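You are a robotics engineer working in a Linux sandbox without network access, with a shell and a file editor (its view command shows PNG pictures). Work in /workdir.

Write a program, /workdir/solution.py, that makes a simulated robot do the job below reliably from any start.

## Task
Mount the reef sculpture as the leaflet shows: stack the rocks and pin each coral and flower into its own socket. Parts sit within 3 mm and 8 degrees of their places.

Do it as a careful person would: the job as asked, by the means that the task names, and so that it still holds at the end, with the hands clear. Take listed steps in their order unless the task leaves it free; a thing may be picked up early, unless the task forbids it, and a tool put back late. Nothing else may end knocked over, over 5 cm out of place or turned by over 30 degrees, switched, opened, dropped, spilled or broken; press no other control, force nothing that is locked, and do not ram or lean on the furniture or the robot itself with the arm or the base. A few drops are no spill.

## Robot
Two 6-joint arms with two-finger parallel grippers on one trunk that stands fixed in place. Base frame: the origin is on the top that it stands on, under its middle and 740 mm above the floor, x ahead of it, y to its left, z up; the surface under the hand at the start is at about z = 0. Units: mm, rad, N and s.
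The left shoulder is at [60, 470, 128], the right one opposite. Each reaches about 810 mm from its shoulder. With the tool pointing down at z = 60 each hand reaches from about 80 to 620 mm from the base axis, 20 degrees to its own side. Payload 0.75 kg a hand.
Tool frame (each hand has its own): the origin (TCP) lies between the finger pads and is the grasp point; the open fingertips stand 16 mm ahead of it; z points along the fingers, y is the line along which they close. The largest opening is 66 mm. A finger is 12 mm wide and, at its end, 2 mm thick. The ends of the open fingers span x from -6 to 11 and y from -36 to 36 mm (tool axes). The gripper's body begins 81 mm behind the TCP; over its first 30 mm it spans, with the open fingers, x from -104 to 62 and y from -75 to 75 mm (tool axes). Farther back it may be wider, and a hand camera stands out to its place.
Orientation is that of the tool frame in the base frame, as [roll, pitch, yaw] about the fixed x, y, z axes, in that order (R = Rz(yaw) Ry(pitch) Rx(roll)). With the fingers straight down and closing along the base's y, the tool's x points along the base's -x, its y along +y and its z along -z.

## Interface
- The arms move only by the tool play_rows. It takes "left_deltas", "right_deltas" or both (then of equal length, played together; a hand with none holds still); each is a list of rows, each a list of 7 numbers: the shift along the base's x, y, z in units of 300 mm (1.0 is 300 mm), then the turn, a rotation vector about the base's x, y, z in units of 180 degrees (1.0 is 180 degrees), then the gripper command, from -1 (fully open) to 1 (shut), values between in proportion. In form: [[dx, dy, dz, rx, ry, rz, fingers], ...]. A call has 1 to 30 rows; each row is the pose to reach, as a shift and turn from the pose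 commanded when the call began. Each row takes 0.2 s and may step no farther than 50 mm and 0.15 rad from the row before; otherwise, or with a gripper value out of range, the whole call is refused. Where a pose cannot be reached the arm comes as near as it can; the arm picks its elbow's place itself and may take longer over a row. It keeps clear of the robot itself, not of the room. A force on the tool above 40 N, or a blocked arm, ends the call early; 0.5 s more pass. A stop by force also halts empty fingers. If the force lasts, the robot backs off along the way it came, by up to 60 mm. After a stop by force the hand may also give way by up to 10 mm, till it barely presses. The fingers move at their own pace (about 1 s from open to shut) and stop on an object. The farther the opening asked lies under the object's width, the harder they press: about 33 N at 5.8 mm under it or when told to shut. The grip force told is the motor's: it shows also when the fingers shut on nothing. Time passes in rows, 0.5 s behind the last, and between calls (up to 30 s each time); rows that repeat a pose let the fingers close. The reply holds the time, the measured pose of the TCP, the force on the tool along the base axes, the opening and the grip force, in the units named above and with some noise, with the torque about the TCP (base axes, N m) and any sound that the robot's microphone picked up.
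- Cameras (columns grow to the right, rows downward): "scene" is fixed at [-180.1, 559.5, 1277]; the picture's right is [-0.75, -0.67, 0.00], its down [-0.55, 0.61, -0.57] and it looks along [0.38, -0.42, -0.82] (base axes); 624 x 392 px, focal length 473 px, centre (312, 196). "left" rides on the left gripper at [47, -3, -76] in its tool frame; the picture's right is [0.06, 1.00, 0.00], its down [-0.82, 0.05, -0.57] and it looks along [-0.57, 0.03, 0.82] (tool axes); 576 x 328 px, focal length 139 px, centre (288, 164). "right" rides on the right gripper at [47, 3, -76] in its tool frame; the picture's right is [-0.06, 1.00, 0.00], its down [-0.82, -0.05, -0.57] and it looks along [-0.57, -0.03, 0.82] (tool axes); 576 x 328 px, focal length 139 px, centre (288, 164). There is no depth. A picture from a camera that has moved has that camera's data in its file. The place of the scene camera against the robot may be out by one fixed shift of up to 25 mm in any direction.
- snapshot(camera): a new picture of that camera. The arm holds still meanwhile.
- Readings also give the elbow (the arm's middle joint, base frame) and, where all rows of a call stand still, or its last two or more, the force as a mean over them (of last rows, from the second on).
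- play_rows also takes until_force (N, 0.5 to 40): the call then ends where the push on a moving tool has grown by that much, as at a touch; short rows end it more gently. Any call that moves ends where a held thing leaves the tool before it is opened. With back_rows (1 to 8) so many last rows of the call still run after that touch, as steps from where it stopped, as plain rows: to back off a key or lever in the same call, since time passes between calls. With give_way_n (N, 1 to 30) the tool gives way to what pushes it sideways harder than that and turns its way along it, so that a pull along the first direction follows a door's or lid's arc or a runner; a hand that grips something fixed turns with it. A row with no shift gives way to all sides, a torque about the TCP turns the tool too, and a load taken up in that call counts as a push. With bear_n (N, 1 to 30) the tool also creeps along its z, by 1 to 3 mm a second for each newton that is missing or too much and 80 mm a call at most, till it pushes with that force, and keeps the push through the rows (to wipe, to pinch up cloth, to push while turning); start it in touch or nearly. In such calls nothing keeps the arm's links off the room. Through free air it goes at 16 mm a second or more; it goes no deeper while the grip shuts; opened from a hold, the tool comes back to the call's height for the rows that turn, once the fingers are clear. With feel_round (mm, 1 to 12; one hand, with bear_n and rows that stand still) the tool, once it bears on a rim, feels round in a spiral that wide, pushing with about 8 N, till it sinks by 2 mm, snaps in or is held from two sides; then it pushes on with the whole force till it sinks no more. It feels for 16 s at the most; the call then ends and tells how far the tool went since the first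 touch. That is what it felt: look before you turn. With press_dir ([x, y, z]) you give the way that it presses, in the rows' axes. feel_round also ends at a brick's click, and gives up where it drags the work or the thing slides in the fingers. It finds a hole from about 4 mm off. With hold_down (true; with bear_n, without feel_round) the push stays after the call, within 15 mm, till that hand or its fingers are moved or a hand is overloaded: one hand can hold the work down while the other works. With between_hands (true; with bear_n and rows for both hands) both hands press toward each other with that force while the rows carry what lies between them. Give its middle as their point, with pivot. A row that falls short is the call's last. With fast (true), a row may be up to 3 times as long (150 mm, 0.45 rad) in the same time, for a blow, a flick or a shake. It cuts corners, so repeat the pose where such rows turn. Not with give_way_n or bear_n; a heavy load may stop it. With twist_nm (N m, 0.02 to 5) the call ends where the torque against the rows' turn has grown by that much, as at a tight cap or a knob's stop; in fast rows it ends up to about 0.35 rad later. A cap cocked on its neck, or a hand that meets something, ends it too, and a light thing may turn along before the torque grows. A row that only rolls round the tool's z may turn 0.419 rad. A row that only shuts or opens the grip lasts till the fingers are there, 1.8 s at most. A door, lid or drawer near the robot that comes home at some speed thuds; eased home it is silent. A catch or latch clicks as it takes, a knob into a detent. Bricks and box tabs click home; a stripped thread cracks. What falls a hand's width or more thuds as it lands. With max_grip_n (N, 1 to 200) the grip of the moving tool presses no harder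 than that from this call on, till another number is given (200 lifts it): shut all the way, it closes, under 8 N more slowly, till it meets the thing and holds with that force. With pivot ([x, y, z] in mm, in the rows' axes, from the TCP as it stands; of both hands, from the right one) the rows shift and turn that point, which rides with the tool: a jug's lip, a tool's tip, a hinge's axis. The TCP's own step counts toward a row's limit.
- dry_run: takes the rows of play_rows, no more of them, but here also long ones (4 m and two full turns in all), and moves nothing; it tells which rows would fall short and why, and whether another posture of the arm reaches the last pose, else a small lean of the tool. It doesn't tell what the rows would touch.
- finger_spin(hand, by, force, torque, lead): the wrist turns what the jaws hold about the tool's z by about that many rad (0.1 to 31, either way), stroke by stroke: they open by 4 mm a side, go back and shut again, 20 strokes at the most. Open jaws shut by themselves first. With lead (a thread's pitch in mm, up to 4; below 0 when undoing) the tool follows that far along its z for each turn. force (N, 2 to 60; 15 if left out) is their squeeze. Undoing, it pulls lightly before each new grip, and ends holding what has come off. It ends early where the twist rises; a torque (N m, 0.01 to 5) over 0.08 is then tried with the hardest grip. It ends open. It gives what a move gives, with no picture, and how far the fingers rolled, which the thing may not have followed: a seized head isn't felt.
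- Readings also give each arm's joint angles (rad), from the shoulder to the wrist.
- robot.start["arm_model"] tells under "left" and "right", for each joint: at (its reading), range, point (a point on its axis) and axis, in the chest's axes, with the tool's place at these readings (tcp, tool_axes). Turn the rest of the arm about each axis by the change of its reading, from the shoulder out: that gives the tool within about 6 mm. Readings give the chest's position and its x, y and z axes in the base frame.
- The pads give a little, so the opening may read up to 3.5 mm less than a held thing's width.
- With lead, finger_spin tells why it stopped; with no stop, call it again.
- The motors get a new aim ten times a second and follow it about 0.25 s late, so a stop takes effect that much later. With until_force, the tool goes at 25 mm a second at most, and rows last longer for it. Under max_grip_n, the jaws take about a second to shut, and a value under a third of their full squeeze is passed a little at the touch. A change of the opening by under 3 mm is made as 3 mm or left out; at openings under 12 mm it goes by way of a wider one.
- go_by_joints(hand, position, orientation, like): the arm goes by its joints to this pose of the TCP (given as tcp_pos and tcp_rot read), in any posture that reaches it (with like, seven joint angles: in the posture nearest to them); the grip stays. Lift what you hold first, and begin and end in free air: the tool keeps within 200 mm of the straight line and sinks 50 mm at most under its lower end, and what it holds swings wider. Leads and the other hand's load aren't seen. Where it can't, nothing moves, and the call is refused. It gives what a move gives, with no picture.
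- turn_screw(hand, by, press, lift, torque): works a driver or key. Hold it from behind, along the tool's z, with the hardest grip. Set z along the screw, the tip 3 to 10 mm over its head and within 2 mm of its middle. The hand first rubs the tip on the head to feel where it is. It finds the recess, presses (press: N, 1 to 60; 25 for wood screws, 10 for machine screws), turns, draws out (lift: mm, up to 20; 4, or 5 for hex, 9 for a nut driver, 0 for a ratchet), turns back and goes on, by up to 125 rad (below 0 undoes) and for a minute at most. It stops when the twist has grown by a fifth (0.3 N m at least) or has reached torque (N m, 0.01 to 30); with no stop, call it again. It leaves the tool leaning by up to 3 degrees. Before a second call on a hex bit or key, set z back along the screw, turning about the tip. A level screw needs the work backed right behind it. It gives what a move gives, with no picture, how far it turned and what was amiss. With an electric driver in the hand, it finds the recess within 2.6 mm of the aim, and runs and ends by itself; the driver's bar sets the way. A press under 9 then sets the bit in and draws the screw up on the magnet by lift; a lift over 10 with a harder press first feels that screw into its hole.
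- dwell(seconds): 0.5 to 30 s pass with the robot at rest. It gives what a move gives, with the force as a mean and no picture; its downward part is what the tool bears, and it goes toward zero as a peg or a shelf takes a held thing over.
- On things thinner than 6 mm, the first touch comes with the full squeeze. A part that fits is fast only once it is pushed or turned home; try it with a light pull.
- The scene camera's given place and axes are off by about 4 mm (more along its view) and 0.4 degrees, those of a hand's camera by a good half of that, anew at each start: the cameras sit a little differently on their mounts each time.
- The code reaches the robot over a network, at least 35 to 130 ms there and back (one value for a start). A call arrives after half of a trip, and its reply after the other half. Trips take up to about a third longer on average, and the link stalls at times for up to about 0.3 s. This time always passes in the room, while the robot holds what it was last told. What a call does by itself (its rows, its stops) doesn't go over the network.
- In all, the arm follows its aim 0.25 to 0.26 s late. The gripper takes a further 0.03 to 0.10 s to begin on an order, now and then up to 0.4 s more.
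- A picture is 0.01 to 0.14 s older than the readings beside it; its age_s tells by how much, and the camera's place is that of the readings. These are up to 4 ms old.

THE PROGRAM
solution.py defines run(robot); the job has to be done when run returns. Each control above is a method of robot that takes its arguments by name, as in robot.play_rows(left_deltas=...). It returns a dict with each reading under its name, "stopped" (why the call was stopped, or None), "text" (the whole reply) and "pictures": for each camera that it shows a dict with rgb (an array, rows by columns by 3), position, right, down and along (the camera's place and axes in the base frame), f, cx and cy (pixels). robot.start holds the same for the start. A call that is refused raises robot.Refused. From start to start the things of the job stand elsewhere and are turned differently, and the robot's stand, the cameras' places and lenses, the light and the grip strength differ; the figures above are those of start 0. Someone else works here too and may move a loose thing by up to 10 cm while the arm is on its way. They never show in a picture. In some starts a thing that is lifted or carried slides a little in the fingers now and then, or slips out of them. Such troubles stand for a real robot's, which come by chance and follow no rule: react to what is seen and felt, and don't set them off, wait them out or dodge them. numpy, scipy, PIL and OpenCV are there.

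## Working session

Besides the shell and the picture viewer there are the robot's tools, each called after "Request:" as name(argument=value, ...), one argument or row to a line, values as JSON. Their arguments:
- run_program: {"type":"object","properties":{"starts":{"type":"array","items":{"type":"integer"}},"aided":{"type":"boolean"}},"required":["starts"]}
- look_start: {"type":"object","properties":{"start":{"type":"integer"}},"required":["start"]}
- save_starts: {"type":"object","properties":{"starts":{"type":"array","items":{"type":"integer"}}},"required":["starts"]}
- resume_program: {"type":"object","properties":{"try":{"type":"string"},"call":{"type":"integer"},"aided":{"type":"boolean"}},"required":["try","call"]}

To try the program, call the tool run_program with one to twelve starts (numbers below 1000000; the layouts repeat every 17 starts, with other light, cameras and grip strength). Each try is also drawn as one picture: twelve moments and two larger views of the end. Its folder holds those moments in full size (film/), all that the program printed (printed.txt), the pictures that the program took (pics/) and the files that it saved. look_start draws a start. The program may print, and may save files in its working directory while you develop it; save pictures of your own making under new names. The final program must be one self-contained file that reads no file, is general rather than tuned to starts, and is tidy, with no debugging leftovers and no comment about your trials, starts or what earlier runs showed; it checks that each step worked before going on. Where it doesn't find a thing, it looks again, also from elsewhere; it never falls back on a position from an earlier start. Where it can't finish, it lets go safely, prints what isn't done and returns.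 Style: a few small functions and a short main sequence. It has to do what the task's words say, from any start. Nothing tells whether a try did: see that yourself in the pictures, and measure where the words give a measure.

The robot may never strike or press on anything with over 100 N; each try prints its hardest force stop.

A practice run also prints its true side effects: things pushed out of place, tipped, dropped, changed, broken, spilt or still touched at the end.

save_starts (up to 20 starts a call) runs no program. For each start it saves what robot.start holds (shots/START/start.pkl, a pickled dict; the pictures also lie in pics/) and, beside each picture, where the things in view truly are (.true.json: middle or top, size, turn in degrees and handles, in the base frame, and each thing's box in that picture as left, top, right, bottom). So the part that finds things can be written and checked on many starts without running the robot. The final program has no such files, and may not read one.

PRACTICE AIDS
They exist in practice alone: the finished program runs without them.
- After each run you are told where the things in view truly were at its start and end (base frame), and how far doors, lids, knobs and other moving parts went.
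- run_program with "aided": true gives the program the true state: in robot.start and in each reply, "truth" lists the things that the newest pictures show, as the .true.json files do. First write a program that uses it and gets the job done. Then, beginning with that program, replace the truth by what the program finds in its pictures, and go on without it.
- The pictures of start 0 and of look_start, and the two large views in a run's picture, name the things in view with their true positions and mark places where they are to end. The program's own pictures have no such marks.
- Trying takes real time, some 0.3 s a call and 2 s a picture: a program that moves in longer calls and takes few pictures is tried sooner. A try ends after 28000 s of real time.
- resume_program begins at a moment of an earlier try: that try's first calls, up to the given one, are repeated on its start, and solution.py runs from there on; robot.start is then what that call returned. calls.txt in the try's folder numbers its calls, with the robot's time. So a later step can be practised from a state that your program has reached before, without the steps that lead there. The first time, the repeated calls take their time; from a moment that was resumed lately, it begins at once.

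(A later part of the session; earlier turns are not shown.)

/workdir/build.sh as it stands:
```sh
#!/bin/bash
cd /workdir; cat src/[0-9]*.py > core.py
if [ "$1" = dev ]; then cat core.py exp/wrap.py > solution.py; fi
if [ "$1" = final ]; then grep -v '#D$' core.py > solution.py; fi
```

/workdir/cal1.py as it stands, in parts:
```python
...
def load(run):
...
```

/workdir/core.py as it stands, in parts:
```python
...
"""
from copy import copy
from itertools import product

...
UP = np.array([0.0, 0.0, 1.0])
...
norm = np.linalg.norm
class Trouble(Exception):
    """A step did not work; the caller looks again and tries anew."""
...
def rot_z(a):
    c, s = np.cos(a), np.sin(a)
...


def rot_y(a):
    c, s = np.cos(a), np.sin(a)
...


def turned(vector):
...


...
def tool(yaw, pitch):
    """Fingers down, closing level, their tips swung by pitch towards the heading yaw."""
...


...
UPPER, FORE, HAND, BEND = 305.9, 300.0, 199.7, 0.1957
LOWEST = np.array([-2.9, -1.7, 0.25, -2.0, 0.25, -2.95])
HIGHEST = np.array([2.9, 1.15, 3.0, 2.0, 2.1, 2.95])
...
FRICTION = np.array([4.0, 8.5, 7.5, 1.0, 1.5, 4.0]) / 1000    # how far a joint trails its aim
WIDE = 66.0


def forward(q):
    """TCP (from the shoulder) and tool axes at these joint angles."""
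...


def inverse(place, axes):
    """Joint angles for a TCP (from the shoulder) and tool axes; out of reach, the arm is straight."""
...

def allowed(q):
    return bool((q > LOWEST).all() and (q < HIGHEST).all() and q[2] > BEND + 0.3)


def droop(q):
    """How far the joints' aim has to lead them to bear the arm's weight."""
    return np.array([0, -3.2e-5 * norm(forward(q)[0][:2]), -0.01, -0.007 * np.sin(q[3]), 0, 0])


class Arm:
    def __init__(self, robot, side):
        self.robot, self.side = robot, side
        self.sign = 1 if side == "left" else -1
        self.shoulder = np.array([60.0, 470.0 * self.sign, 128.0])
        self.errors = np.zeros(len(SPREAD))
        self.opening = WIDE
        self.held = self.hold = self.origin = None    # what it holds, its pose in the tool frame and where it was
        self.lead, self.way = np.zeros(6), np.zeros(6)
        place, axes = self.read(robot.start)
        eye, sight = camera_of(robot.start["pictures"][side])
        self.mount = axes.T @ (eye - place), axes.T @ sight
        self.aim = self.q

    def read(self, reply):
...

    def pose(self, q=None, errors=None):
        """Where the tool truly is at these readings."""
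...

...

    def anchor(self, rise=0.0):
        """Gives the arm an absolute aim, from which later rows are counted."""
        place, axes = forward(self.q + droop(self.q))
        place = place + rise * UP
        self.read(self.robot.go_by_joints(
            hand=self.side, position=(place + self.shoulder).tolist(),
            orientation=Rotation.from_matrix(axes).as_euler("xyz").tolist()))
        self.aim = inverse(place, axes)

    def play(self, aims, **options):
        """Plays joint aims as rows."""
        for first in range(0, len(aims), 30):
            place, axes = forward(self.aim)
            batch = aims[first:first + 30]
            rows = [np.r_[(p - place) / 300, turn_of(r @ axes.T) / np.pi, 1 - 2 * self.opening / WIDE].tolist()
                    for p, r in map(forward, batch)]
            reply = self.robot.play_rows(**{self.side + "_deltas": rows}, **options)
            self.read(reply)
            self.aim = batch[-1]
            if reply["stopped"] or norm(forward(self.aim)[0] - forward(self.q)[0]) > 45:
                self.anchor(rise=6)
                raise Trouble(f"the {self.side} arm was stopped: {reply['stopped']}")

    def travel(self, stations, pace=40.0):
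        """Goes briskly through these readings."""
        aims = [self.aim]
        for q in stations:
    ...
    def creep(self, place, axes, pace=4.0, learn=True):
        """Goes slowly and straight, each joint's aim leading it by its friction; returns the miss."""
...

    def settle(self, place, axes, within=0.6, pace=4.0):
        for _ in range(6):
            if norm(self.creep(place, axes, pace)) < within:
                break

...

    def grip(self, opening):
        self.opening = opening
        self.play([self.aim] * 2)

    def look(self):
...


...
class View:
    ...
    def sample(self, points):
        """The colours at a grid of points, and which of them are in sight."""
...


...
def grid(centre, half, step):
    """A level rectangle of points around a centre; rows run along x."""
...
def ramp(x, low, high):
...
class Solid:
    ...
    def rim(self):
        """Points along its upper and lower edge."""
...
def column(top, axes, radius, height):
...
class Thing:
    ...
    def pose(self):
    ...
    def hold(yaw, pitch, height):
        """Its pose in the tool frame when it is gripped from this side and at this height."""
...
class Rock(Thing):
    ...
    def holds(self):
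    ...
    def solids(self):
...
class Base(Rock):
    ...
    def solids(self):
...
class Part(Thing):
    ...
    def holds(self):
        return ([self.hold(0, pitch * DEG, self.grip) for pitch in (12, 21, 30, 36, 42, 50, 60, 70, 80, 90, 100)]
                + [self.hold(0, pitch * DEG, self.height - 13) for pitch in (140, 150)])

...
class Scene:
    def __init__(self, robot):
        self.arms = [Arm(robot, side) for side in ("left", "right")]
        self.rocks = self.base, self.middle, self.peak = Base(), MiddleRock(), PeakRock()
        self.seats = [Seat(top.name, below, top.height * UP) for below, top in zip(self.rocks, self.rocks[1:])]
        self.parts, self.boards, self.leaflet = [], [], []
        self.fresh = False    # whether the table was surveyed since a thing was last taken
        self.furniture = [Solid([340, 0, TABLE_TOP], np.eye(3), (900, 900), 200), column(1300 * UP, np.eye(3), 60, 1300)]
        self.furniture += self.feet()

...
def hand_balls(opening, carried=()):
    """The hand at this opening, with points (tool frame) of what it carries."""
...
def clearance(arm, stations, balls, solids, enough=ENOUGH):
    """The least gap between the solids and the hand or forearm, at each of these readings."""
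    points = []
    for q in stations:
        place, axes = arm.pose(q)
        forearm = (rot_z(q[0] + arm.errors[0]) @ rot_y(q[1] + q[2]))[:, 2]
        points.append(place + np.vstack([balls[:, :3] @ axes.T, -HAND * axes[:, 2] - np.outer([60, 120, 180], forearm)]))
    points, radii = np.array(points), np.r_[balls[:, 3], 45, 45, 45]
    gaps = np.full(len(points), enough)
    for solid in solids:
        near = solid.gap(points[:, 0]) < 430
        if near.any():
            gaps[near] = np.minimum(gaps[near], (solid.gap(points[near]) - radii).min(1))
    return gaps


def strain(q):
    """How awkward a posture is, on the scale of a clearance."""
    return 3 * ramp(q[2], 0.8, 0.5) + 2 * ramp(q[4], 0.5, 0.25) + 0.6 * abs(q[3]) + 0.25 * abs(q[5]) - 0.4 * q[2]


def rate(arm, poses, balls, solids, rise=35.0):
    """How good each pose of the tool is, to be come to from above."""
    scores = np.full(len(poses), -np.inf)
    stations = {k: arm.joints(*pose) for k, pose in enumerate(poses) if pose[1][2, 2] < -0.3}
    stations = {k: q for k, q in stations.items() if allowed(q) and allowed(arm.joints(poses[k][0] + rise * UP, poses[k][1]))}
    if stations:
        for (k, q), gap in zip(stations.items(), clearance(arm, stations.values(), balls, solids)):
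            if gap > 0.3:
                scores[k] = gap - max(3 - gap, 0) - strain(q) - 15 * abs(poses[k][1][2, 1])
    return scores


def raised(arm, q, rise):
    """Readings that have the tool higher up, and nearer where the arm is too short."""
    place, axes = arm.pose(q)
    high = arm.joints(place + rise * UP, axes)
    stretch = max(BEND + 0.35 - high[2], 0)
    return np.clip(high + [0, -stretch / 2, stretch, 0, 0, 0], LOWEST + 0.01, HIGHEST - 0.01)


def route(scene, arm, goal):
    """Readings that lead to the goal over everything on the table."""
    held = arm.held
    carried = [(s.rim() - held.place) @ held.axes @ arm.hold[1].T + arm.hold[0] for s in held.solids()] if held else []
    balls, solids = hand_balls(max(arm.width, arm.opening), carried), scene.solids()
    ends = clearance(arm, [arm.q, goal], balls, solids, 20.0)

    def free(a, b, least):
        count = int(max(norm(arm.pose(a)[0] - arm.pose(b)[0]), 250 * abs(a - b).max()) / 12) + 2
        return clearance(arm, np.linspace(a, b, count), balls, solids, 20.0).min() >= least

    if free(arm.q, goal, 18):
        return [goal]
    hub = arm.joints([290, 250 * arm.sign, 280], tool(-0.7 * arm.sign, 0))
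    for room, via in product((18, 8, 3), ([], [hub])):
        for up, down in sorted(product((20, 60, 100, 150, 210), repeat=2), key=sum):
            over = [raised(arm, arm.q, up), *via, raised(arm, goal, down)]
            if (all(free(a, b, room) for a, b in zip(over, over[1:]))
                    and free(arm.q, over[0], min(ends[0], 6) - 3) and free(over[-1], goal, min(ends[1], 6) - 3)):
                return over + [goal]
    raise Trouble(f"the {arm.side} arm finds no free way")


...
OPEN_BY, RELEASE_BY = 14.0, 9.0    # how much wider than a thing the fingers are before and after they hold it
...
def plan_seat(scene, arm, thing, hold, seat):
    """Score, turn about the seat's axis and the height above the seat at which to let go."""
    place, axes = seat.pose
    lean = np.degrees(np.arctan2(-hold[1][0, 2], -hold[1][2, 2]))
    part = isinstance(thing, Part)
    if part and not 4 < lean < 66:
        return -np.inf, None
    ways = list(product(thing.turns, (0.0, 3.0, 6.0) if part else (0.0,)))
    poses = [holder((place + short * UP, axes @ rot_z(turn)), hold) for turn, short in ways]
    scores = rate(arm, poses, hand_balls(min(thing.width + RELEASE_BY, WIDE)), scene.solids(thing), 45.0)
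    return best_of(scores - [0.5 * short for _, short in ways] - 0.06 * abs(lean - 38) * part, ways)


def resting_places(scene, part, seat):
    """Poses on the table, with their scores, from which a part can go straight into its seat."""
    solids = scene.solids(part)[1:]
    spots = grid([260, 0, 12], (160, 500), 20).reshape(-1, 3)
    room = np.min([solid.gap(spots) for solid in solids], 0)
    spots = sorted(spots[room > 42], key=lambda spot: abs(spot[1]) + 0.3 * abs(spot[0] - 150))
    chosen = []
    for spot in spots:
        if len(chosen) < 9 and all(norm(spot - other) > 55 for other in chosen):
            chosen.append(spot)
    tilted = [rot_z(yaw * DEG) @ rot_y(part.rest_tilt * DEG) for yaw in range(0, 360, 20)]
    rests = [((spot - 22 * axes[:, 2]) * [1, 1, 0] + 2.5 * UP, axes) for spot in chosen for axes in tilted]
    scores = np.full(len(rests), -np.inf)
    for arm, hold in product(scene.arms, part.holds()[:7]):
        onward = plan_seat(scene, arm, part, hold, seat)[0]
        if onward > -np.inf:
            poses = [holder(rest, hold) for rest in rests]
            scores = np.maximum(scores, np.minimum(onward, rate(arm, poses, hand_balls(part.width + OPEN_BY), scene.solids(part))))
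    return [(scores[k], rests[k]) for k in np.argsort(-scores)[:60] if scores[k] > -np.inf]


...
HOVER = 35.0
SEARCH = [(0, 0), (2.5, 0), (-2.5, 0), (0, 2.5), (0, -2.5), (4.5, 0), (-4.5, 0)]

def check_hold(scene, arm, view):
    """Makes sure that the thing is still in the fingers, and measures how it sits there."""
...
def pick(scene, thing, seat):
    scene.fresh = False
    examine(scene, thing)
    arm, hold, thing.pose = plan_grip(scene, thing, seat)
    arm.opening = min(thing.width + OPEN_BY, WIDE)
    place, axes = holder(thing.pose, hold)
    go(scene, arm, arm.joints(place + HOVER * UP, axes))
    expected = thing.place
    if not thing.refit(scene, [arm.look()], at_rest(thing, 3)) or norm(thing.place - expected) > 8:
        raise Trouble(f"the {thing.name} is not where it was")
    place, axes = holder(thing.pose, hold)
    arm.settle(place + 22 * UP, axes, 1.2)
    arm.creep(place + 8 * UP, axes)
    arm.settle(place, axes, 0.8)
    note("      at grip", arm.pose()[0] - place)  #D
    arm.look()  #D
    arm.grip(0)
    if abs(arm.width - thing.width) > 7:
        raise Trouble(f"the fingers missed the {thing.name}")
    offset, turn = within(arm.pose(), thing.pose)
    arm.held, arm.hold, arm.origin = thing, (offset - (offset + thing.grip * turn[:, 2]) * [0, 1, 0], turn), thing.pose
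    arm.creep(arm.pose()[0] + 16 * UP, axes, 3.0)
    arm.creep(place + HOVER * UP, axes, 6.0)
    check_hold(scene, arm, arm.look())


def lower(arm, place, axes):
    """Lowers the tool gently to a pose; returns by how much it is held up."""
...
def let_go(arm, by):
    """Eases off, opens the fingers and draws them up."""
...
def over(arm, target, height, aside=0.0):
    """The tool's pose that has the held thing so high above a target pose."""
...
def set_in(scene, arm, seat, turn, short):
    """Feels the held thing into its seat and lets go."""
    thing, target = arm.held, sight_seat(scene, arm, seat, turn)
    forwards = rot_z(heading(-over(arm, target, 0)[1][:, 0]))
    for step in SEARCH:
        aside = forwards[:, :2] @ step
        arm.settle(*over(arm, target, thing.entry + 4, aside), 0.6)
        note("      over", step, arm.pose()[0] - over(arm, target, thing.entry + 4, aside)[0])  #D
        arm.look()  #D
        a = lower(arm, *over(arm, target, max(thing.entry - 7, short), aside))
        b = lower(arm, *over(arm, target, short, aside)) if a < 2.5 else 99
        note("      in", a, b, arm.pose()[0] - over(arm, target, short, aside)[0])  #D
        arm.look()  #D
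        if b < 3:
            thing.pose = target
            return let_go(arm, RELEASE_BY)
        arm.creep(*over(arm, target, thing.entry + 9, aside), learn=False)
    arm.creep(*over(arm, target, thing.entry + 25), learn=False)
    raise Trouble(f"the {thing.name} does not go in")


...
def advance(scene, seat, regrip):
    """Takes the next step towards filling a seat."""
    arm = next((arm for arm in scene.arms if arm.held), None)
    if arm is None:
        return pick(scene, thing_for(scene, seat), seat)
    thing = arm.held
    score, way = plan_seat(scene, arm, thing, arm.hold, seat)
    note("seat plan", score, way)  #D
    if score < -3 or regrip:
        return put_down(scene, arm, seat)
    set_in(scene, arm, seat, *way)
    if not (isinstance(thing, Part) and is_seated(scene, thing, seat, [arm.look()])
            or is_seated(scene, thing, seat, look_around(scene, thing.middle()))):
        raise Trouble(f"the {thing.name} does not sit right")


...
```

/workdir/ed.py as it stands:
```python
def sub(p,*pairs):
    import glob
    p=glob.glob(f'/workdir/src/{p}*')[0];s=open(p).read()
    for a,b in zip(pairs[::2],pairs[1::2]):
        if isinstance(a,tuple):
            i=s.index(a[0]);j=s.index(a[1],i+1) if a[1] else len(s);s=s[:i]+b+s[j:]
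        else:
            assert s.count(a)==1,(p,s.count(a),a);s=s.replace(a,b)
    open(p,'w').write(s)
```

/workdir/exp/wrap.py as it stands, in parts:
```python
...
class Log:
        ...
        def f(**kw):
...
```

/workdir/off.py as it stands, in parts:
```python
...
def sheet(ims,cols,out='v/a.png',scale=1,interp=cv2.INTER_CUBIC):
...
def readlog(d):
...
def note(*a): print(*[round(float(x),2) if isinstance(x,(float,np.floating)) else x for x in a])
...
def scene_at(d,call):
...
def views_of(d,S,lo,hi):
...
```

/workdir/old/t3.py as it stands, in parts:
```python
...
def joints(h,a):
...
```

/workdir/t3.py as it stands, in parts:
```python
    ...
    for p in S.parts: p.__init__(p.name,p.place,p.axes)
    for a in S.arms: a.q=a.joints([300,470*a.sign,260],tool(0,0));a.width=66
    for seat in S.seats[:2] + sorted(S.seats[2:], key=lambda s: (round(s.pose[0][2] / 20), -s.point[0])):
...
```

```bash
cd /workdir && export OMP_NUM_THREADS=1 OPENBLAS_NUM_THREADS=1 && cat > t5.py <<'E'
from off import *
import re
from scipy.optimize import minimize
hit,free=pickle.load(open('v/body.pkl','rb'));sh=np.array([60,470,128.])
for r,a,z,pitch,yaw,qs,t in pickle.load(open('runs/013_start3/probe.pkl','rb')):
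    if 'every row' in t: free+=[(q,-0.39) for q in qs[16:]]
    elif 'body' in t:
        k=int(re.search(r'short: row (\d+)',t).group(1))-1
        if k>16: hit+=[(qs[k],-0.39)];free+=[(q,-0.39) for q in qs[16:k]]
def PA(l):
    x=[forward(q) for q,g in l];return np.array([p+sh for p,a in x]),np.array([a for p,a in x]),np.array([(1-g)*33 for q,g in l])
near=lambda f:norm(forward(f[0])[0][:2])<260 and f[0][0]>-1.9
hs=[h for h in hit if near(h)];H,F=PA(hs),PA([f for f in free if near(f)])
def cap(P,h): return np.hypot(norm((P-sh)[:,:2],axis=1),np.maximum(P[:,2]-h,0))
def gap(X,w,all=False):
    g=[]
    for s in (-1,1):
        y=s*(w[0]+w[1]*(X[2]-46))
        g.append(cap(X[0]+X[1][:,:,2]*w[2]+X[1][:,:,1]*y[:,None],w[3])-w[4])
        g.append(cap(X[0]+X[1]@[0,s*w[5],w[6]],w[3])-w[7])
    g.append(cap(X[0]+X[1]@[w[8],0,w[9]],w[3])-w[10])
    return np.array(g) if all else np.min(g,0)
def loss(w): return 2*np.log(0.02+1/(1+np.exp(gap(H,w)/2))).sum()*-1+np.logaddexp(0,-gap(F,w)/2).sum()
for w0 in ([26,0.3,-4,35,134,50,-70,150,-85,-116,150],[26,0,0,0,134,50,-50,160,-60,-116,150]):
    w=w0
    for i in range(3): r=minimize(loss,w,method='Powell');w=r.x
    print(w,r.fun,np.bincount(gap(H,w,True).argmin(0)))
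    print('hit',len(hs),np.percentile(gap(H,w),[5,25,50,75,85,90,95,100]));print('free',len(F[0]),np.percentile(gap(F,w),[0,0.5,1,2,5,10]))
    for k in np.argsort(-gap(H,w))[:4]: print(H[0][k].round(),H[1][k][:,2],hs[k][0].round(1),gap(H,w)[k].round())
E
python3 t5.py
```

```text
[  15.19   -0.2     7.21   51.63  127.92   35.05  -51.97  143.01  -20.89 -140.75  178.7 ] 863.9922951776491 [59 84 66 83 13]
hit 305 [-11.86  -4.72  -0.98   1.21   3.31   5.3    7.72  14.19]
free 4781 [-22.    -5.57  -3.41  -1.45   2.02   4.49]
[215. 387. 135.] [ 0.51 -0.7  -0.5 ] [ 0.8 -0.9  2.9 -1.   1.5  2.1] 14.0
[148. 340.  62.] [-0.5  -0.02 -0.87] [-0.6 -0.2  2.5 -0.3  1.3 -0.5] 13.0
[185. 307.  33.] [ 0.75  0.06 -0.66] [-1.7 -0.1  2.7  1.   1.  -2.6] 13.0
[147. 340.  57.] [-0.57 -0.03 -0.82] [-0.6 -0.1  2.5 -0.3  1.3  2.7] 13.0
[  22.39   -0.2    19.12   50.62  116.58   32.68  -49.48  144.36  -20.89 -140.51  179.28] 872.3741087837229 [45 98 52 97 13]
hit 305 [-11.92  -5.22  -1.47   1.6    3.79   5.47   7.95  14.95]
free 4781 [-23.56  -5.63  -3.36  -1.53   1.68   5.36]
[185. 307.  33.] [ 0.75  0.06 -0.66] [-1.7 -0.1  2.7  1.   1.  -2.6] 15.0
[215. 387. 135.] [ 0.51 -0.7  -0.5 ] [ 0.8 -0.9  2.9 -1.   1.5  2.1] 14.0
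[139. 327. 136.] [-0.07 -0.83 -0.55] [ 0.2 -0.8  2.8 -0.9  1.6  2.2] 13.0
[246. 574.  49.] [ 0.68 -0.35 -0.65] [ 1.3 -0.1  2.7 -1.   1.1 -0.6] 13.0
```

```bash
cd /workdir && export OMP_NUM_THREADS=1 OPENBLAS_NUM_THREADS=1 && cat > fric.py <<'E'
from off import *
def seq(d,side):
    L=readlog(d);sh=np.array([60,470*(1 if side=='left' else -1),128.]);cmd=None;out=[];q0=None
    for k,(n,kw,r) in enumerate(L):
        if side+'_tcp_pos' not in r: continue
        q=inverse(np.array(r[side+'_tcp_pos'])-sh,Rotation.from_euler('xyz',r[side+'_tcp_rot']).as_matrix())
        if n=='go_by_joints' and kw['hand']==side: cmd=np.array(kw['position']),Rotation.from_euler('xyz',kw['orientation']).as_matrix();ok=True
        if n=='play_rows' and side+'_deltas' in kw:
            a0=inverse(cmd[0]-sh,cmd[1]);row=np.array(kw[side+'_deltas'][-1]);cmd=cmd[0]+300*row[:3],turned(row[3:6]*np.pi)@cmd[1]
            if 'out of reach' in r['text'] or r['stopped']: ok=False
            if ok: out.append((k,a0,inverse(cmd[0]-sh,cmd[1]),q0,q,len(kw[side+'_deltas']),r[side+'_grip_force']))
        q0=q
    return out
if __name__=='__main__':
  for d,side in (('011_start7','right'),('011_start7','left'),('011_start4','right'),('010_start3','left'),('010_start3','right')):
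    o=[x for x in seq(d,side) if abs(x[2]-x[1]).max()<0.12];print(d,side,len(o))
    e=np.array([x[2]-x[4]-droop(x[4]) for x in o])*1000;m=np.array([x[4]-x[3] for x in o])*1000
    for j in range(6):
        print('  ',j,*['%s n%3d %5.1f+-%3.1f |'%(nm,c.sum(),np.median(e[c,j]),1.48*np.median(abs(e[c,j]-np.median(e[c,j])))) if c.sum() else '' for nm,c in (('big-',m[:,j]<-6),('small-',(m[:,j]<-1)&(m[:,j]>=-6)),('small+',(m[:,j]>1)&(m[:,j]<=6)),('big+',m[:,j]>6))])
  for x in seq('011_start7','right'):
    if 1274<x[0]<1291: print(x[0],x[5],'daim',((x[2]-x[1])*1000).round(),'dq',((x[4]-x[3])*1000).round(1),'e',((x[2]-x[4]-droop(x[4]))*1000).round(1))
E
python3 fric.py
```

```text
011_start7 right 234
   0 big- n  1   1.0+-0.0 | small- n 43  -2.7+-3.6 | small+ n 51   4.1+-3.0 | big+ n 12   7.6+-2.1 |
   1 big- n 34 -14.2+-6.1 | small- n 29 -11.2+-6.9 | small+ n 41   7.5+-3.1 | big+ n 55   8.1+-4.7 |
   2 big- n 42  -7.3+-4.2 | small- n 38  -6.7+-6.9 | small+ n 39   7.8+-4.5 | big+ n 78   8.4+-4.5 |
   3 big- n 40   0.6+-5.7 | small- n 52   2.1+-5.5 | small+ n 56   1.0+-4.7 | big+ n 40   4.9+-8.1 |
   4 big- n 97  -0.8+-5.3 | small- n 41   0.0+-5.7 | small+ n 31  -0.3+-3.8 | big+ n 48   0.6+-5.3 |
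   5 big- n 57  -3.5+-5.5 | small- n 42  -0.9+-6.7 | small+ n 42   3.5+-4.5 | big+ n 53   3.6+-4.5 |
011_start7 left 118
   0 big- n  2  -1.4+-4.8 | small- n 19  -3.7+-2.3 | small+ n 22   4.3+-3.2 | big+ n  2   2.8+-2.3 |
   1 big- n 21 -15.4+-7.4 | small- n 16  -7.5+-19.7 | small+ n 24   7.0+-3.4 | big+ n 19   8.3+-2.9 |
   2 big- n 24 -13.1+-7.6 | small- n 10  -3.0+-6.4 | small+ n 23   5.9+-9.2 | big+ n 46   7.0+-5.8 |
   3 big- n 16  -1.0+-6.0 | small- n 32  -1.5+-4.5 | small+ n 27  -2.2+-2.1 | big+ n 14  -0.7+-4.6 |
   4 big- n 53  -2.8+-5.6 | small- n 17  -1.5+-7.4 | small+ n 12  -3.8+-3.3 | big+ n 25   0.7+-8.8 |
   5 big- n 16  -5.1+-4.1 | small- n 30  -2.6+-4.6 | small+ n 31   2.2+-4.8 | big+ n 18   1.9+-5.5 |
011_start4 right 46
   0 big- n  1  -2.9+-0.0 | small- n  8  -0.7+-5.6 | small+ n  9   4.4+-3.1 | big+ n  1  -1.6+-0.0 |
   1 big- n 10 -11.2+-10.3 | small- n  6 -19.8+-2.4 | small+ n  7  -1.0+-1.2 | big+ n 11   4.8+-6.3 |
   2 big- n 12  -5.4+-4.8 | small- n  2  -5.6+-14.4 | small+ n  7   8.8+-2.0 | big+ n 15   8.4+-3.8 |
   3 big- n  8  -2.9+-8.2 | small- n  9  -1.6+-5.2 | small+ n  6   0.4+-2.3 | big+ n  6   1.9+-1.7 |
   4 big- n 21  -0.8+-3.3 | small- n  5  -1.8+-2.0 | small+ n  3   1.7+-5.5 | big+ n 13   2.5+-5.5 |
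   5 big- n  6   1.2+-2.0 | small- n  9  -0.3+-2.4 | small+ n 14   5.4+-1.7 | big+ n  9   5.7+-4.4 |
010_start3 left 62
   0 big- n  3  -4.6+-0.8 | small- n 19  -2.9+-1.9 | small+ n 18   3.2+-2.1 | big+ n  4   0.9+-1.6 |
   1 big- n 12 -13.4+-13.2 | small- n  3 -15.8+-7.1 | small+ n  9   0.2+-5.0 | big+ n 19   6.7+-3.4 |
   2 big- n 11 -12.6+-5.5 | small- n  7 -14.9+-2.9 | small+ n 10   1.8+-7.0 | big+ n 20   7.8+-4.0 |
   3 big- n 10  -2.7+-6.3 | small- n 20   1.3+-4.5 | small+ n  6   0.5+-0.6 | big+ n 14   0.2+-3.6 |
   4 big- n 28  -5.0+-4.4 | small- n 10  -4.0+-4.7 | small+ n  7  -0.8+-4.2 | big+ n 12  -1.4+-3.7 |
   5 big- n 16  -1.0+-5.5 | small- n 12  -3.2+-1.4 | small+ n 11   2.4+-5.5 | big+ n 16   1.1+-6.6 |
010_start3 right 35
   0  small- n  9  -2.5+-1.1 | small+ n  6   4.6+-1.1 | big+ n  1   4.7+-0.0 |
   1 big- n  6 -17.5+-2.5 | small- n  6 -15.4+-6.1 | small+ n  8  -2.2+-3.2 | big+ n  7   1.3+-4.4 |
   2 big- n  8  -1.9+-9.2 | small- n  4   4.2+-13.5 | small+ n  6  10.3+-8.2 | big+ n 13  14.1+-4.6 |
   3 big- n  4  14.5+-2.5 | small- n  9   6.5+-3.1 | small+ n  9   8.3+-1.9 | big+ n  7  16.5+-7.9 |
   4 big- n 13  -0.7+-6.7 | small- n  5  -8.0+-4.2 | small+ n  4   4.9+-7.3 | big+ n 10  10.2+-5.8 |
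   5 big- n 12  -8.6+-5.4 | small- n  5 -12.0+-4.2 | small+ n  4  -2.4+-1.7 | big+ n  7   2.7+-2.8 |
1276 8 daim [-15.  26.  44.  51. -49. -66.] dq [ -2.8  27.6  45.1  37.8 -55.5 -38.5] e [ -2.7   4.8   8.8  13.1   0.4 -12.7]
1277 2 daim [  9. -20.   1.  10.   5.  -7.] dq [  2.2  -0.2   6.6  16.5  -2.1 -12.5] e [  4.1 -14.9   3.2   6.3   7.   -7.2]
1278 2 daim [ -9.  -3. -19.  -5.   3.  11.] dq [-1.9 -0.4 -8.  -0.   8.9 -3.1] e [ -2.7 -17.2  -8.    1.    1.3   6.9]
1280 5 daim [ -1.  37.  25.   7. -18.   5.] dq [  0.5  12.7  17.4   4.8 -24.3  11. ] e [-4.3  7.  -0.6  3.3  8.   0.9]
1281 2 daim [ -1.   5. -21.  -0.  10. -12.] dq [ 0.5  5.9 -8.4 -4.  10.5  0.4] e [ -5.9   6.4 -12.8   7.    7.5 -11.2]
1282 2 daim [-1.  1. 16.  3. -4. -4.] dq [ -5.1   0.7   0.6  11.2  -1.  -19.1] e [-2.3  6.3  2.6 -1.3  4.   3.8]
1283 2 daim [11.  0.  1. -8. -1. 18.] dq [-0.6  0.8  0.7 -6.2  1.6  6.4] e [ 8.9  5.5  2.5 -3.3  1.7 15. ]
1284 2 daim [  3. -18.   0.  -1.  -2.   6.] dq [ 0.3 -0.5  2.6  2.3 -4.1  0.4] e [ 11.7 -11.6  -0.1  -6.8   3.9  20.7]
1285 2 daim [  3.  -0. -17.  -3.   4.   6.] dq [ 4.5  0.6 -5.2 -4.7  5.6 10.2] e [ 10.1 -12.4 -11.9  -5.1   2.6  16.3]
1287 7 daim [ -9.  33.  36.  14. -41. -24.] dq [  0.3  20.2  11.6  12.5 -36.2 -10.3] e [ 0.9  0.5 12.7 -3.1 -2.2  2.2]
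1288 4 daim [ -0.   5.   5.   3. -10.  -4.] dq [ -1.4   2.4   2.5   7.1  -5.7 -10.5] e [ 2.3  2.9 15.1 -6.7 -5.9  8.6]
1289 5 daim [-0.  5.  5.  4. -9. -4.] dq [  0.4   2.4   7.8   1.3 -16.7  -0.8] e [ 1.8  5.4 12.2 -4.4  1.3  5.2]
1290 4 daim [-0.  5.  5.  4. -9. -4.] dq [ 0.4  9.   2.1  0.8 -8.1 -3.2] e [ 1.4  1.3 14.8 -1.4 -0.1  4. ]
```

```bash
cd /workdir && export OMP_NUM_THREADS=1 OPENBLAS_NUM_THREADS=1 && cat > t4.py <<'E'
from fric import *
L=readlog('011_start7')
n=0
for x in seq('011_start7','right'):
    if abs(x[2]-x[1]).max()<1e-4 and n<8: n+=1;print(x[0],x[5],'dq',((x[4]-x[3])*1000).round(1),(forward(x[4])[0]-forward(x[3])[0]))
for k in range(1276,1291):
    r=L[k][2]
    if 'right_tcp_pos' in r: print(k,r['time'],r['right_joint angles'],r['right_tcp_pos'],r['right_tcp_rot'])
E
python3 t4.py
```

```text
242 2 dq [ 1.2  1.8  1.7 15.5 -2.2 -8.6] [ 0.4  1.  -0.3]
267 2 dq [ 0.5  0.6 -2.2 -4.6 -4.2  2. ] [ 1.2  0.2 -0.4]
290 2 dq [ 1.7 -0.5 -5.7 -2.1  4.   8.1] [1.1 0.8 1.7]
325 2 dq [-0.8  0.2  1.   3.1 -1.5 -1.4] [-0.1  0.1 -0.5]
347 2 dq [ 0.1  0.7 -2.4 -3.3  2.9 -1.9] [0.3 0.3 0.3]
380 2 dq [ 0.   0.2 -0.7  0.2  1.4 -1.6] [-0.1  0.1  0.1]
446 2 dq [ -0.5  -1.4   5.3   5.1 -10.1  -5. ] [ 0.1  0.3 -0.3]
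466 2 dq [0. 0. 0. 0. 0. 0.] [0. 0. 0.]
1276 1824.6 [0.845, 0.068, 0.0, 1.934, 0.199, 0.59, -0.25] [347.2, -113.2, 129.7] [3.082, 0.567, -2.199]
1277 1825.6 [0.846, 0.068, 0.0, 1.941, 0.218, 0.588, -0.265] [344.2, -112.5, 127.9] [3.072, 0.565, -2.199]
1278 1826.6 [0.845, 0.066, 0.0, 1.934, 0.218, 0.595, -0.267] [345.2, -112.2, 130.2] [3.073, 0.565, -2.196]
1280 1828.4 [0.845, 0.08, 0.0, 1.95, 0.225, 0.572, -0.26] [344.6, -113.1, 120.4] [3.063, 0.558, -2.217]
1281 1829.5 [0.845, 0.086, 0.0, 1.943, 0.222, 0.583, -0.26] [344.9, -112.5, 119.7] [3.065, 0.55, -2.212]
1282 1830.5 [0.841, 0.086, 0.0, 1.943, 0.229, 0.583, -0.274] [345.9, -113.1, 119.5] [3.065, 0.552, -2.206]
1283 1831.6 [0.841, 0.087, 0.0, 1.944, 0.223, 0.583, -0.269] [346.2, -114.1, 118.6] [3.067, 0.548, -2.208]
1284 1832.6 [0.841, 0.087, 0.0, 1.946, 0.227, 0.579, -0.269] [346.0, -114.0, 118.3] [3.065, 0.55, -2.211]
1285 1833.7 [0.845, 0.086, 0.0, 1.941, 0.223, 0.585, -0.26] [345.0, -112.5, 119.3] [3.063, 0.548, -2.213]
1287 1835.8 [0.845, 0.106, 0.0, 1.953, 0.236, 0.55, -0.271] [346.6, -110.6, 109.6] [3.061, 0.553, -2.218]
1288 1837.3 [0.845, 0.11, 0.0, 1.955, 0.239, 0.541, -0.278] [346.9, -110.5, 108.3] [3.061, 0.555, -2.215]
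1289 1838.9 [0.845, 0.113, 0.0, 1.96, 0.243, 0.529, -0.281] [347.4, -110.5, 106.0] [3.063, 0.561, -2.217]
1290 1840.3 [0.843, 0.12, 0.0, 1.965, 0.248, 0.518, -0.288] [347.8, -110.2, 101.9] [3.065, 0.558, -2.215]
```

```bash
cd /workdir && export OMP_NUM_THREADS=1 OPENBLAS_NUM_THREADS=1 && cat > t5.py <<'E'
from off import *
hit,free=pickle.load(open('v/body.pkl','rb'));sh=np.array([60,470,128.])
near=lambda f:norm(forward(f[0])[0][:2])<290
def pts(q):
    p,a=forward(q);el=rot_z(q[0])@rot_y(q[1]+BEND)@UP*UPPER;w=p-HAND*a[:,2]
    return np.vstack([np.linspace(p,w,8),np.linspace(w,el,10)])+sh
H=np.array([pts(q) for q,g in hit if not near((q,g))]);F=np.array([pts(q) for q,g in free if not near((q,g))])
for px in (-40,-20,0,20,40):
    d=lambda X:norm(X[...,:2]-[px,0],axis=2).min(1)
    print(px,np.percentile(d(H),[0,25,50,75,100]),np.percentile(d(F),[0,0.5,1,2,5]))
d=lambda X:norm(X[...,:2],axis=2)
for k in np.argsort(d(F).min(1))[:30:3]: j=d(F)[k].argmin();print(j,F[k,j])
S=scene_at('011_start4',380);arm=S.arms[1];print(arm.q,arm.pose())
th=arm.held;carried = [(s.rim() - th.place) @ th.axes @ arm.hold[1].T + arm.hold[0] for s in th.solids()];balls=hand_balls(arm.width,carried)
for r in (0,20,60,100,150,210):
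    q=raised(arm,arm.q,r);print(r,q,[(i,round(clearance(arm,[q],balls,[s],50)[0])) for i,s in enumerate(S.solids()) if clearance(arm,[q],balls,[s],50)<25])
print([(i,s.centre,s.half) for i,s in enumerate(S.solids()[:6])])
E
python3 t5.py
```

```text
-40 [  6.49  60.71  67.69  90.87 106.85] [ 8.2  42.84 53.14 61.31 77.87]
-20 [ 8.97 41.39 60.68 71.45 89.99] [13.51 29.58 40.   48.24 66.61]
0 [ 7.83 24.6  46.72 63.06 93.58] [ 2.41 21.62 25.72 33.28 53.07]
20 [  3.74  17.8   32.59  56.29 106.39] [ 1.81  8.97 12.2  21.11 38.18]
40 [  7.78  19.68  28.37  53.82 119.71] [ 2.28  5.37  8.71 13.8  26.18]
7 [ -1.54   1.86 393.72]
7 [  8.25   6.97 399.66]
7 [ 13.06   9.65 402.57]
7 [ 17.12   7.28 380.9 ]
0 [-11.74  18.54 186.03]
0 [-16.78  16.2  182.99]
5 [ 21.74   9.71 215.4 ]
9 [ 25.18  -3.26 343.72]
9 [ 24.63  -9.01 195.4 ]
7 [ 24.64 -11.2  245.18]
[ 1.9   0.3   1.97 -0.18  1.54 -0.14] (array([   5.84, -222.47,   51.62]), array([[ 0.38, -0.87,  0.32],
       [-0.67, -0.5 , -0.55],
       [ 0.64,  0.  , -0.77]]))
0 [ 1.9   0.3   1.97 -0.18  1.54 -0.14] [(1, 15)]
20 [ 1.9   0.26  1.95 -0.18  1.6  -0.14] [(1, 15)]
60 [ 1.9   0.18  1.9  -0.18  1.73 -0.16] [(1, 15)]
100 [ 1.9   0.13  1.83 -0.19  1.85 -0.18] [(1, 15)]
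150 [ 1.9   0.08  1.72 -0.19  2.01 -0.2 ] [(1, 15)]
210 [ 1.9   0.05  1.55 -0.21  2.09 -0.24] [(1, 13)]
[(0, array([ 340.,    0., -100.]), array([900., 900., 100.])), (1, array([  0.,   0., 650.]), array([ 60.,  60., 650.])), (2, array([ 60.32, 469.42,  11.  ]), array([108., 108.,  11.])), (3, array([ 60.32, 469.42,  85.  ]), array([72., 72., 85.])), (4, array([  59.65, -469.43,   11.  ]), array([108., 108.,  11.])), (5, array([  59.65, -469.43,   85.  ]), array([72., 72., 85.]))]
```

```bash
cd /workdir && export OMP_NUM_THREADS=1 OPENBLAS_NUM_THREADS=1 && cat > t4.py <<'E'
from off import *
d='011_start4';S=scene_at(d,228);V=views_of(d,S,0,100);G=grid([30,0,0],(170,170),1.0)[::-1,::-1]
vs=sorted([v for v in V.values() if v.sample(grid([0,0,0],40,10))[1].all()],key=lambda v:norm(v.eye))[:4];ims=[]
for v in vs:
    im=v.sample(G)[0];print(v.eye)
    for r in (20,60): cv2.circle(im,(170,200),r,(255,0,0),1)
    ims.append(im)
sheet(ims,4)
E
python3 t4.py
```

```text
[166.71 206.17 250.31]
[ 159.71 -206.83  261.61]
[ 387.5  -110.07  254.68]
[ 407.56 -228.88  224.04]
```

View /workdir/v/a.png

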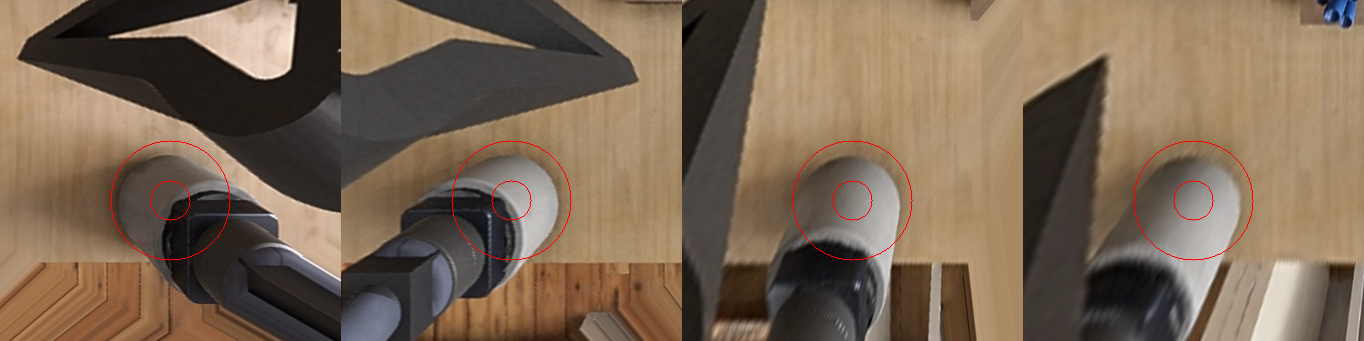

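```bash
cd /workdir && export OMP_NUM_THREADS=1 OPENBLAS_NUM_THREADS=1 && python3 - <<'E'
from ed import sub
sub('10',('def allowed','def droop'),'''def legroom(q):
    """How far the hand is from where the robot would keep it off the arm's own foot."""
    place, axes = forward(q)
    points = place + KEEP_OFF[:, :3] @ axes.T
    return (np.hypot(norm(points[:, :2], axis=1), np.maximum(points[:, 2] + 77, 0)) - KEEP_OFF[:, 3]).min()


def allowed(q):
    return bool((q > LOWEST).all() and (q < HIGHEST).all() and (q[2] < 2.2 or legroom(q) > -3))


''','LOWEST = np.array([-2.9, -1.7, 0.25,','LOWEST = np.array([-2.9, -1.7, 0.4,',
'WIDE = 66.0\n','''WIDE = 66.0
# Points of the hand (tool frame), and how far the robot keeps them from the arm's foot.
KEEP_OFF = np.array([(0, 35, -52, 143), (0, -35, -52, 143), (0, 15, 7, 128), (0, -15, 7, 128), (-21, 0, -140, 179)])
''',
'''        self.lead, self.way = np.zeros(6), np.zeros(6)
''','''        self.lead, self.way = np.zeros(6), np.zeros(6)
        self.failed = []    # readings at which a grip did not work
''',
('    def anchor','    def play'),'''    def anchor(self, rise=0.0):
        """Gives the arm an absolute aim, from which later rows are counted."""
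        self.aim, self.lead = self.q + droop(self.q), np.zeros(6)
        place, axes = forward(self.aim)
        for up in (rise, rise + 15):
            with suppress(self.robot.Refused):
                self.read(self.robot.go_by_joints(
                    hand=self.side, position=(place + up * UP + self.shoulder).tolist(),
                    orientation=Rotation.from_matrix(axes).as_euler("xyz").tolist()))
                self.aim = inverse(place + up * UP, axes)
                return

''',
'''                raise Trouble(f"the {self.side} arm was stopped: {reply['stopped']}")
''','''                raise Trouble(f"the {self.side} arm was stopped: {reply['stopped']}")
            if "out of reach" in reply["text"] and first + 30 >= len(aims):
                note("      short", reply["text"].split("out of reach")[1][30:130])  #D
                self.anchor()
''',
('    def settle','    def grip'),'''    def settle(self, place, axes, within=0.7):
        """Comes down to a pose, correcting sideways as it goes; returns the miss."""
        for rest in (0.55, 0.25):
            high = self.pose()[0][2] - place[2]
            if high > 4:
                self.creep(place + rest * high * UP, axes)
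        for _ in range(5):
            miss = self.creep(place, axes)
            if norm(miss * [1, 1, 0.5]) < within:
                break
        return miss

    def ease(self):
        """Stops pressing on what the tool touches."""
        self.play([self.q + droop(self.q) + self.lead] * 2)

''','from copy import copy\n','from contextlib import suppress\nfrom copy import copy\n')
sub('50','column(1300 * UP, np.eye(3), 60, 1300)','column(1300 * UP, np.eye(3), 50, 1300)')
sub('60','np.outer([60, 120, 180], forearm)','np.outer([60, 120, 180, 240], forearm)','45, 45, 45]','45, 45, 45, 45]',
'''    return 3 * ramp(q[2], 0.8, 0.5) + 2 * ramp(q[4], 0.5, 0.25) + 0.6 * abs(q[3]) + 0.25 * abs(q[5]) - 0.4 * q[2]''',
'''    ends = 3 * ramp(q[2], 0.85, 0.55) + 5 * ramp(q[2], 0.62, 0.4) + 5 * ramp(np.minimum(q - LOWEST, HIGHEST - q).min(), 0.1, 0)
    cramped = 2 * ramp(q[4], 0.5, 0.25) + (6 * ramp(legroom(q), 16, -3) if q[2] > 2.2 else 0)
    return ends + cramped + 0.6 * abs(q[3]) + 0.25 * abs(q[5]) - 0.4 * q[2]''',
'''                scores[k] = gap - max(3 - gap, 0) - strain(q) - 15 * abs(poses[k][1][2, 1])
''','''                scores[k] = (gap - max(3 - gap, 0) - strain(q) - 15 * abs(poses[k][1][2, 1])
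                             - 4 * sum(abs(q - failed).max() < 0.3 for failed in arm.failed))
''',
('def raised','def route'),'''def raised(arm, q, rise, pull=0.0):
    """Readings that have the tool higher up and pulled in, and nearer still where the arm is too short."""
    place, axes = arm.pose(q)
    high = arm.joints(place + rise * UP - pull * rot_z(q[0])[:, 0], axes)
    stretch = max(BEND + 0.35 - high[2], 0)
    return np.clip(high + [0, -stretch / 2, stretch, 0, 0, 0], LOWEST + 0.01, HIGHEST - 0.01)


''',
('    ends = clearance(arm, [arm.q, goal]','    raise Trouble(f"the {arm.side} arm finds'),'''
    def room(*stations):
        points = [np.linspace(a, b, int(max(norm(arm.pose(a)[0] - arm.pose(b)[0]), 250 * abs(a - b).max()) / 12) + 2)
                  for a, b in zip(stations, stations[1:])]
        points = np.vstack(points)
        feet = min(legroom(q) if q[2] > 2.2 else 20 for q in points)
        return min(clearance(arm, points, balls, solids, 20.0).min(), feet + 10)

    def ways_out(q):
        ways = [[raised(arm, q, rise)] for rise in (20, 60, 100, 150, 210)]
        ways += [[raised(arm, q, rise), raised(arm, q, rise + 60, pull)] for rise in (60, 150) for pull in (140, -90)]
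        least = min(room(q, q), 6) - 3
        return [way for way in ways if room(q, *way) >= least] or ways[:3]

    if room(arm.q, goal) >= 18:
        return [goal]
    hub = arm.joints([290, 250 * arm.sign, 280], tool(-0.7 * arm.sign, 0))
    pairs = sorted(product(enumerate(ways_out(arm.q)), enumerate(ways_out(goal))), key=lambda p: p[0][0] + p[1][0])
    best = -np.inf, None
    for via, ((_, out), (_, back)) in product(([], [hub]), pairs):
        best = max(best, (room(out[-1], *via, back[-1]), out + via + back[::-1] + [goal]), key=lambda way: way[0])
        if best[0] >= 18:
            break
    if best[0] > 1:
        return best[1]
''','part.holds()[:7]','part.holds()[3:10]','not 4 < lean < 66','not -35 < lean < 66')
sub('40','(12, 21, 30, 36, 42,','(-30, -15, 0, 12, 21, 30, 36, 42,')
sub('70','''    arm.settle(place + 22 * UP, axes, 1.2)
    arm.creep(place + 8 * UP, axes)
    arm.settle(place, axes, 0.8)
    note("      at grip", arm.pose()[0] - place)  #D
    arm.look()  #D
    arm.grip(0)
    if abs(arm.width - thing.width) > 7:
        raise Trouble(f"the fingers missed the {thing.name}")
''','''    arm.settle(place + 20 * UP, axes, 1.5)
    arm.failed.append(arm.joints(place, axes))
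    if norm(arm.settle(place, axes, 0.9)) > 4:
        raise Trouble(f"the fingers do not get to the {thing.name}")
    note("      at grip", arm.pose()[0] - place)  #D
    arm.grip(0)
    if abs(arm.width - thing.width) > 7:
        raise Trouble(f"the fingers missed the {thing.name}")
    arm.failed.pop()
''','SEARCH = [(0, 0), (2.5, 0)','SEARCH = [(0, 0), (0, 0), (2.5, 0)',
('        arm.settle(*over(arm, target, thing.entry + 4, aside), 0.6)','    arm.creep(*over(arm, target, thing.entry + 25)'),'''        miss = arm.settle(*over(arm, target, thing.entry + 3, aside))
        high = thing.entry - 7 + lower(arm, *over(arm, target, thing.entry - 7, aside))
        note("      over", step, miss, "then", arm.pose()[0] - over(arm, target, 0, aside)[0])  #D
        if high < thing.entry - 4:
            high = short + lower(arm, *over(arm, target, short, aside))
            note("      in", arm.pose()[0] - over(arm, target, short, aside)[0])  #D
        if high < thing.entry - 6.5:
            thing.pose = target
            return let_go(arm, RELEASE_BY)
        arm.look()  #D
        arm.creep(*over(arm, target, thing.entry + 9, aside), learn=False)
        check_hold(scene, arm, arm.look())
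''')
sub('90','score < -3 or','score < -8 or')
E
./build.sh dev; cat > t4.py <<'E'
from off import *
S=scene_at('011_start4',380);arm=S.arms[1];S.furniture[1]=column(1300 * UP, np.eye(3), 50, 1300)
for a in S.arms: a.failed=[]
for g in (arm.joints([300,-470,260],tool(0,0)),arm.joints([160,60,60],tool(1.5,0.3)),arm.joints([105,-335,75],tool(1.25,-0.5))):
    t=time.time();r=route(S,arm,g);print(time.time()-t,[arm.pose(q)[0].round() for q in r])
E
python3 t4.py; sed -i 's/a.width=66/a.width=66;a.failed=[]/' t3.py; time python3 t3.py | cut -c1-250
```

```text
0.4411489963531494 [array([   6., -222.,  112.]), array([  52., -355.,  172.]), array([ 300., -470.,  280.]), array([ 300., -470.,  260.])]
1.6178867816925049 [array([   6., -222.,  112.]), array([  52., -355.,  172.]), array([ 290., -250.,  280.]), array([160.,  60.,  80.]), array([160.,  60.,  60.])]
0.011195182800292969 [array([ 105., -335.,   75.])]
== rose [ 85.6  34.3 -13. ] [ 654. -339.   -0.] 0 | grip rose right score 4.6 pick 7.4 hold 30.0 | seat -inf (0, 0.0) | lay 4.4 [ 111. -116.    2.] 58 | grip rose right score 6.1 pick 7.4 hold 12.0 | seat 3.9 (10, 0.0)
== coral [-85.6  34.3 -13. ] [437. 448.  40.] 180 | grip coral left score 2.4 pick 1.1 hold 140.0 | seat -inf None | lay 6.2 [135.  87.   2.] 100 | grip coral left score 9.0 pick 7.0 hold 36.0 | seat 6.9 (320, 0.0)
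[] TROUBLE no loose rose is in sight
== dahlia [  0. 111. -13.] [305. 443.  37.] 180 | grip dahlia left score 2.8 pick 1.6 hold 140.0 | seat -inf None | lay 6.0 [189.  56.   2.] 100 | grip dahlia left score 9.1 pick 7.2 hold 30.0 | seat 6.9 (290, 0.0)
== sponge [  0.   64.1 -13. ] [ 104. -337.    0.] 0 | grip sponge right score 5.5 pick 6.5 hold -15.0 | seat 3.5 (180, 0.0)
['== rose [-43.8  35.8 -13. ] [ 598. -317.   16.] 90'] TROUBLE the rose cannot be gripped where it is
== rose [ 85.6  34.3 -13. ] [  55. -327.   -0.] 0 | grip rose right score 5.2 pick 4.5 hold 21.0 | seat 1.4 (0, 6.0)
== rose [-85.6 -34.3 -13. ] [ 324. -524.   33.] 180 | grip rose right score 2.8 pick 1.6 hold 140.0 | seat -inf None | lay 6.0 [ 177. -102.    2.] 100 | grip rose right score 9.0 pick 7.0 hold 36.0 | seat 6.9 (30, 0.0)
real	0m48.568s
user	0m44.460s
sys	0m4.100s
```

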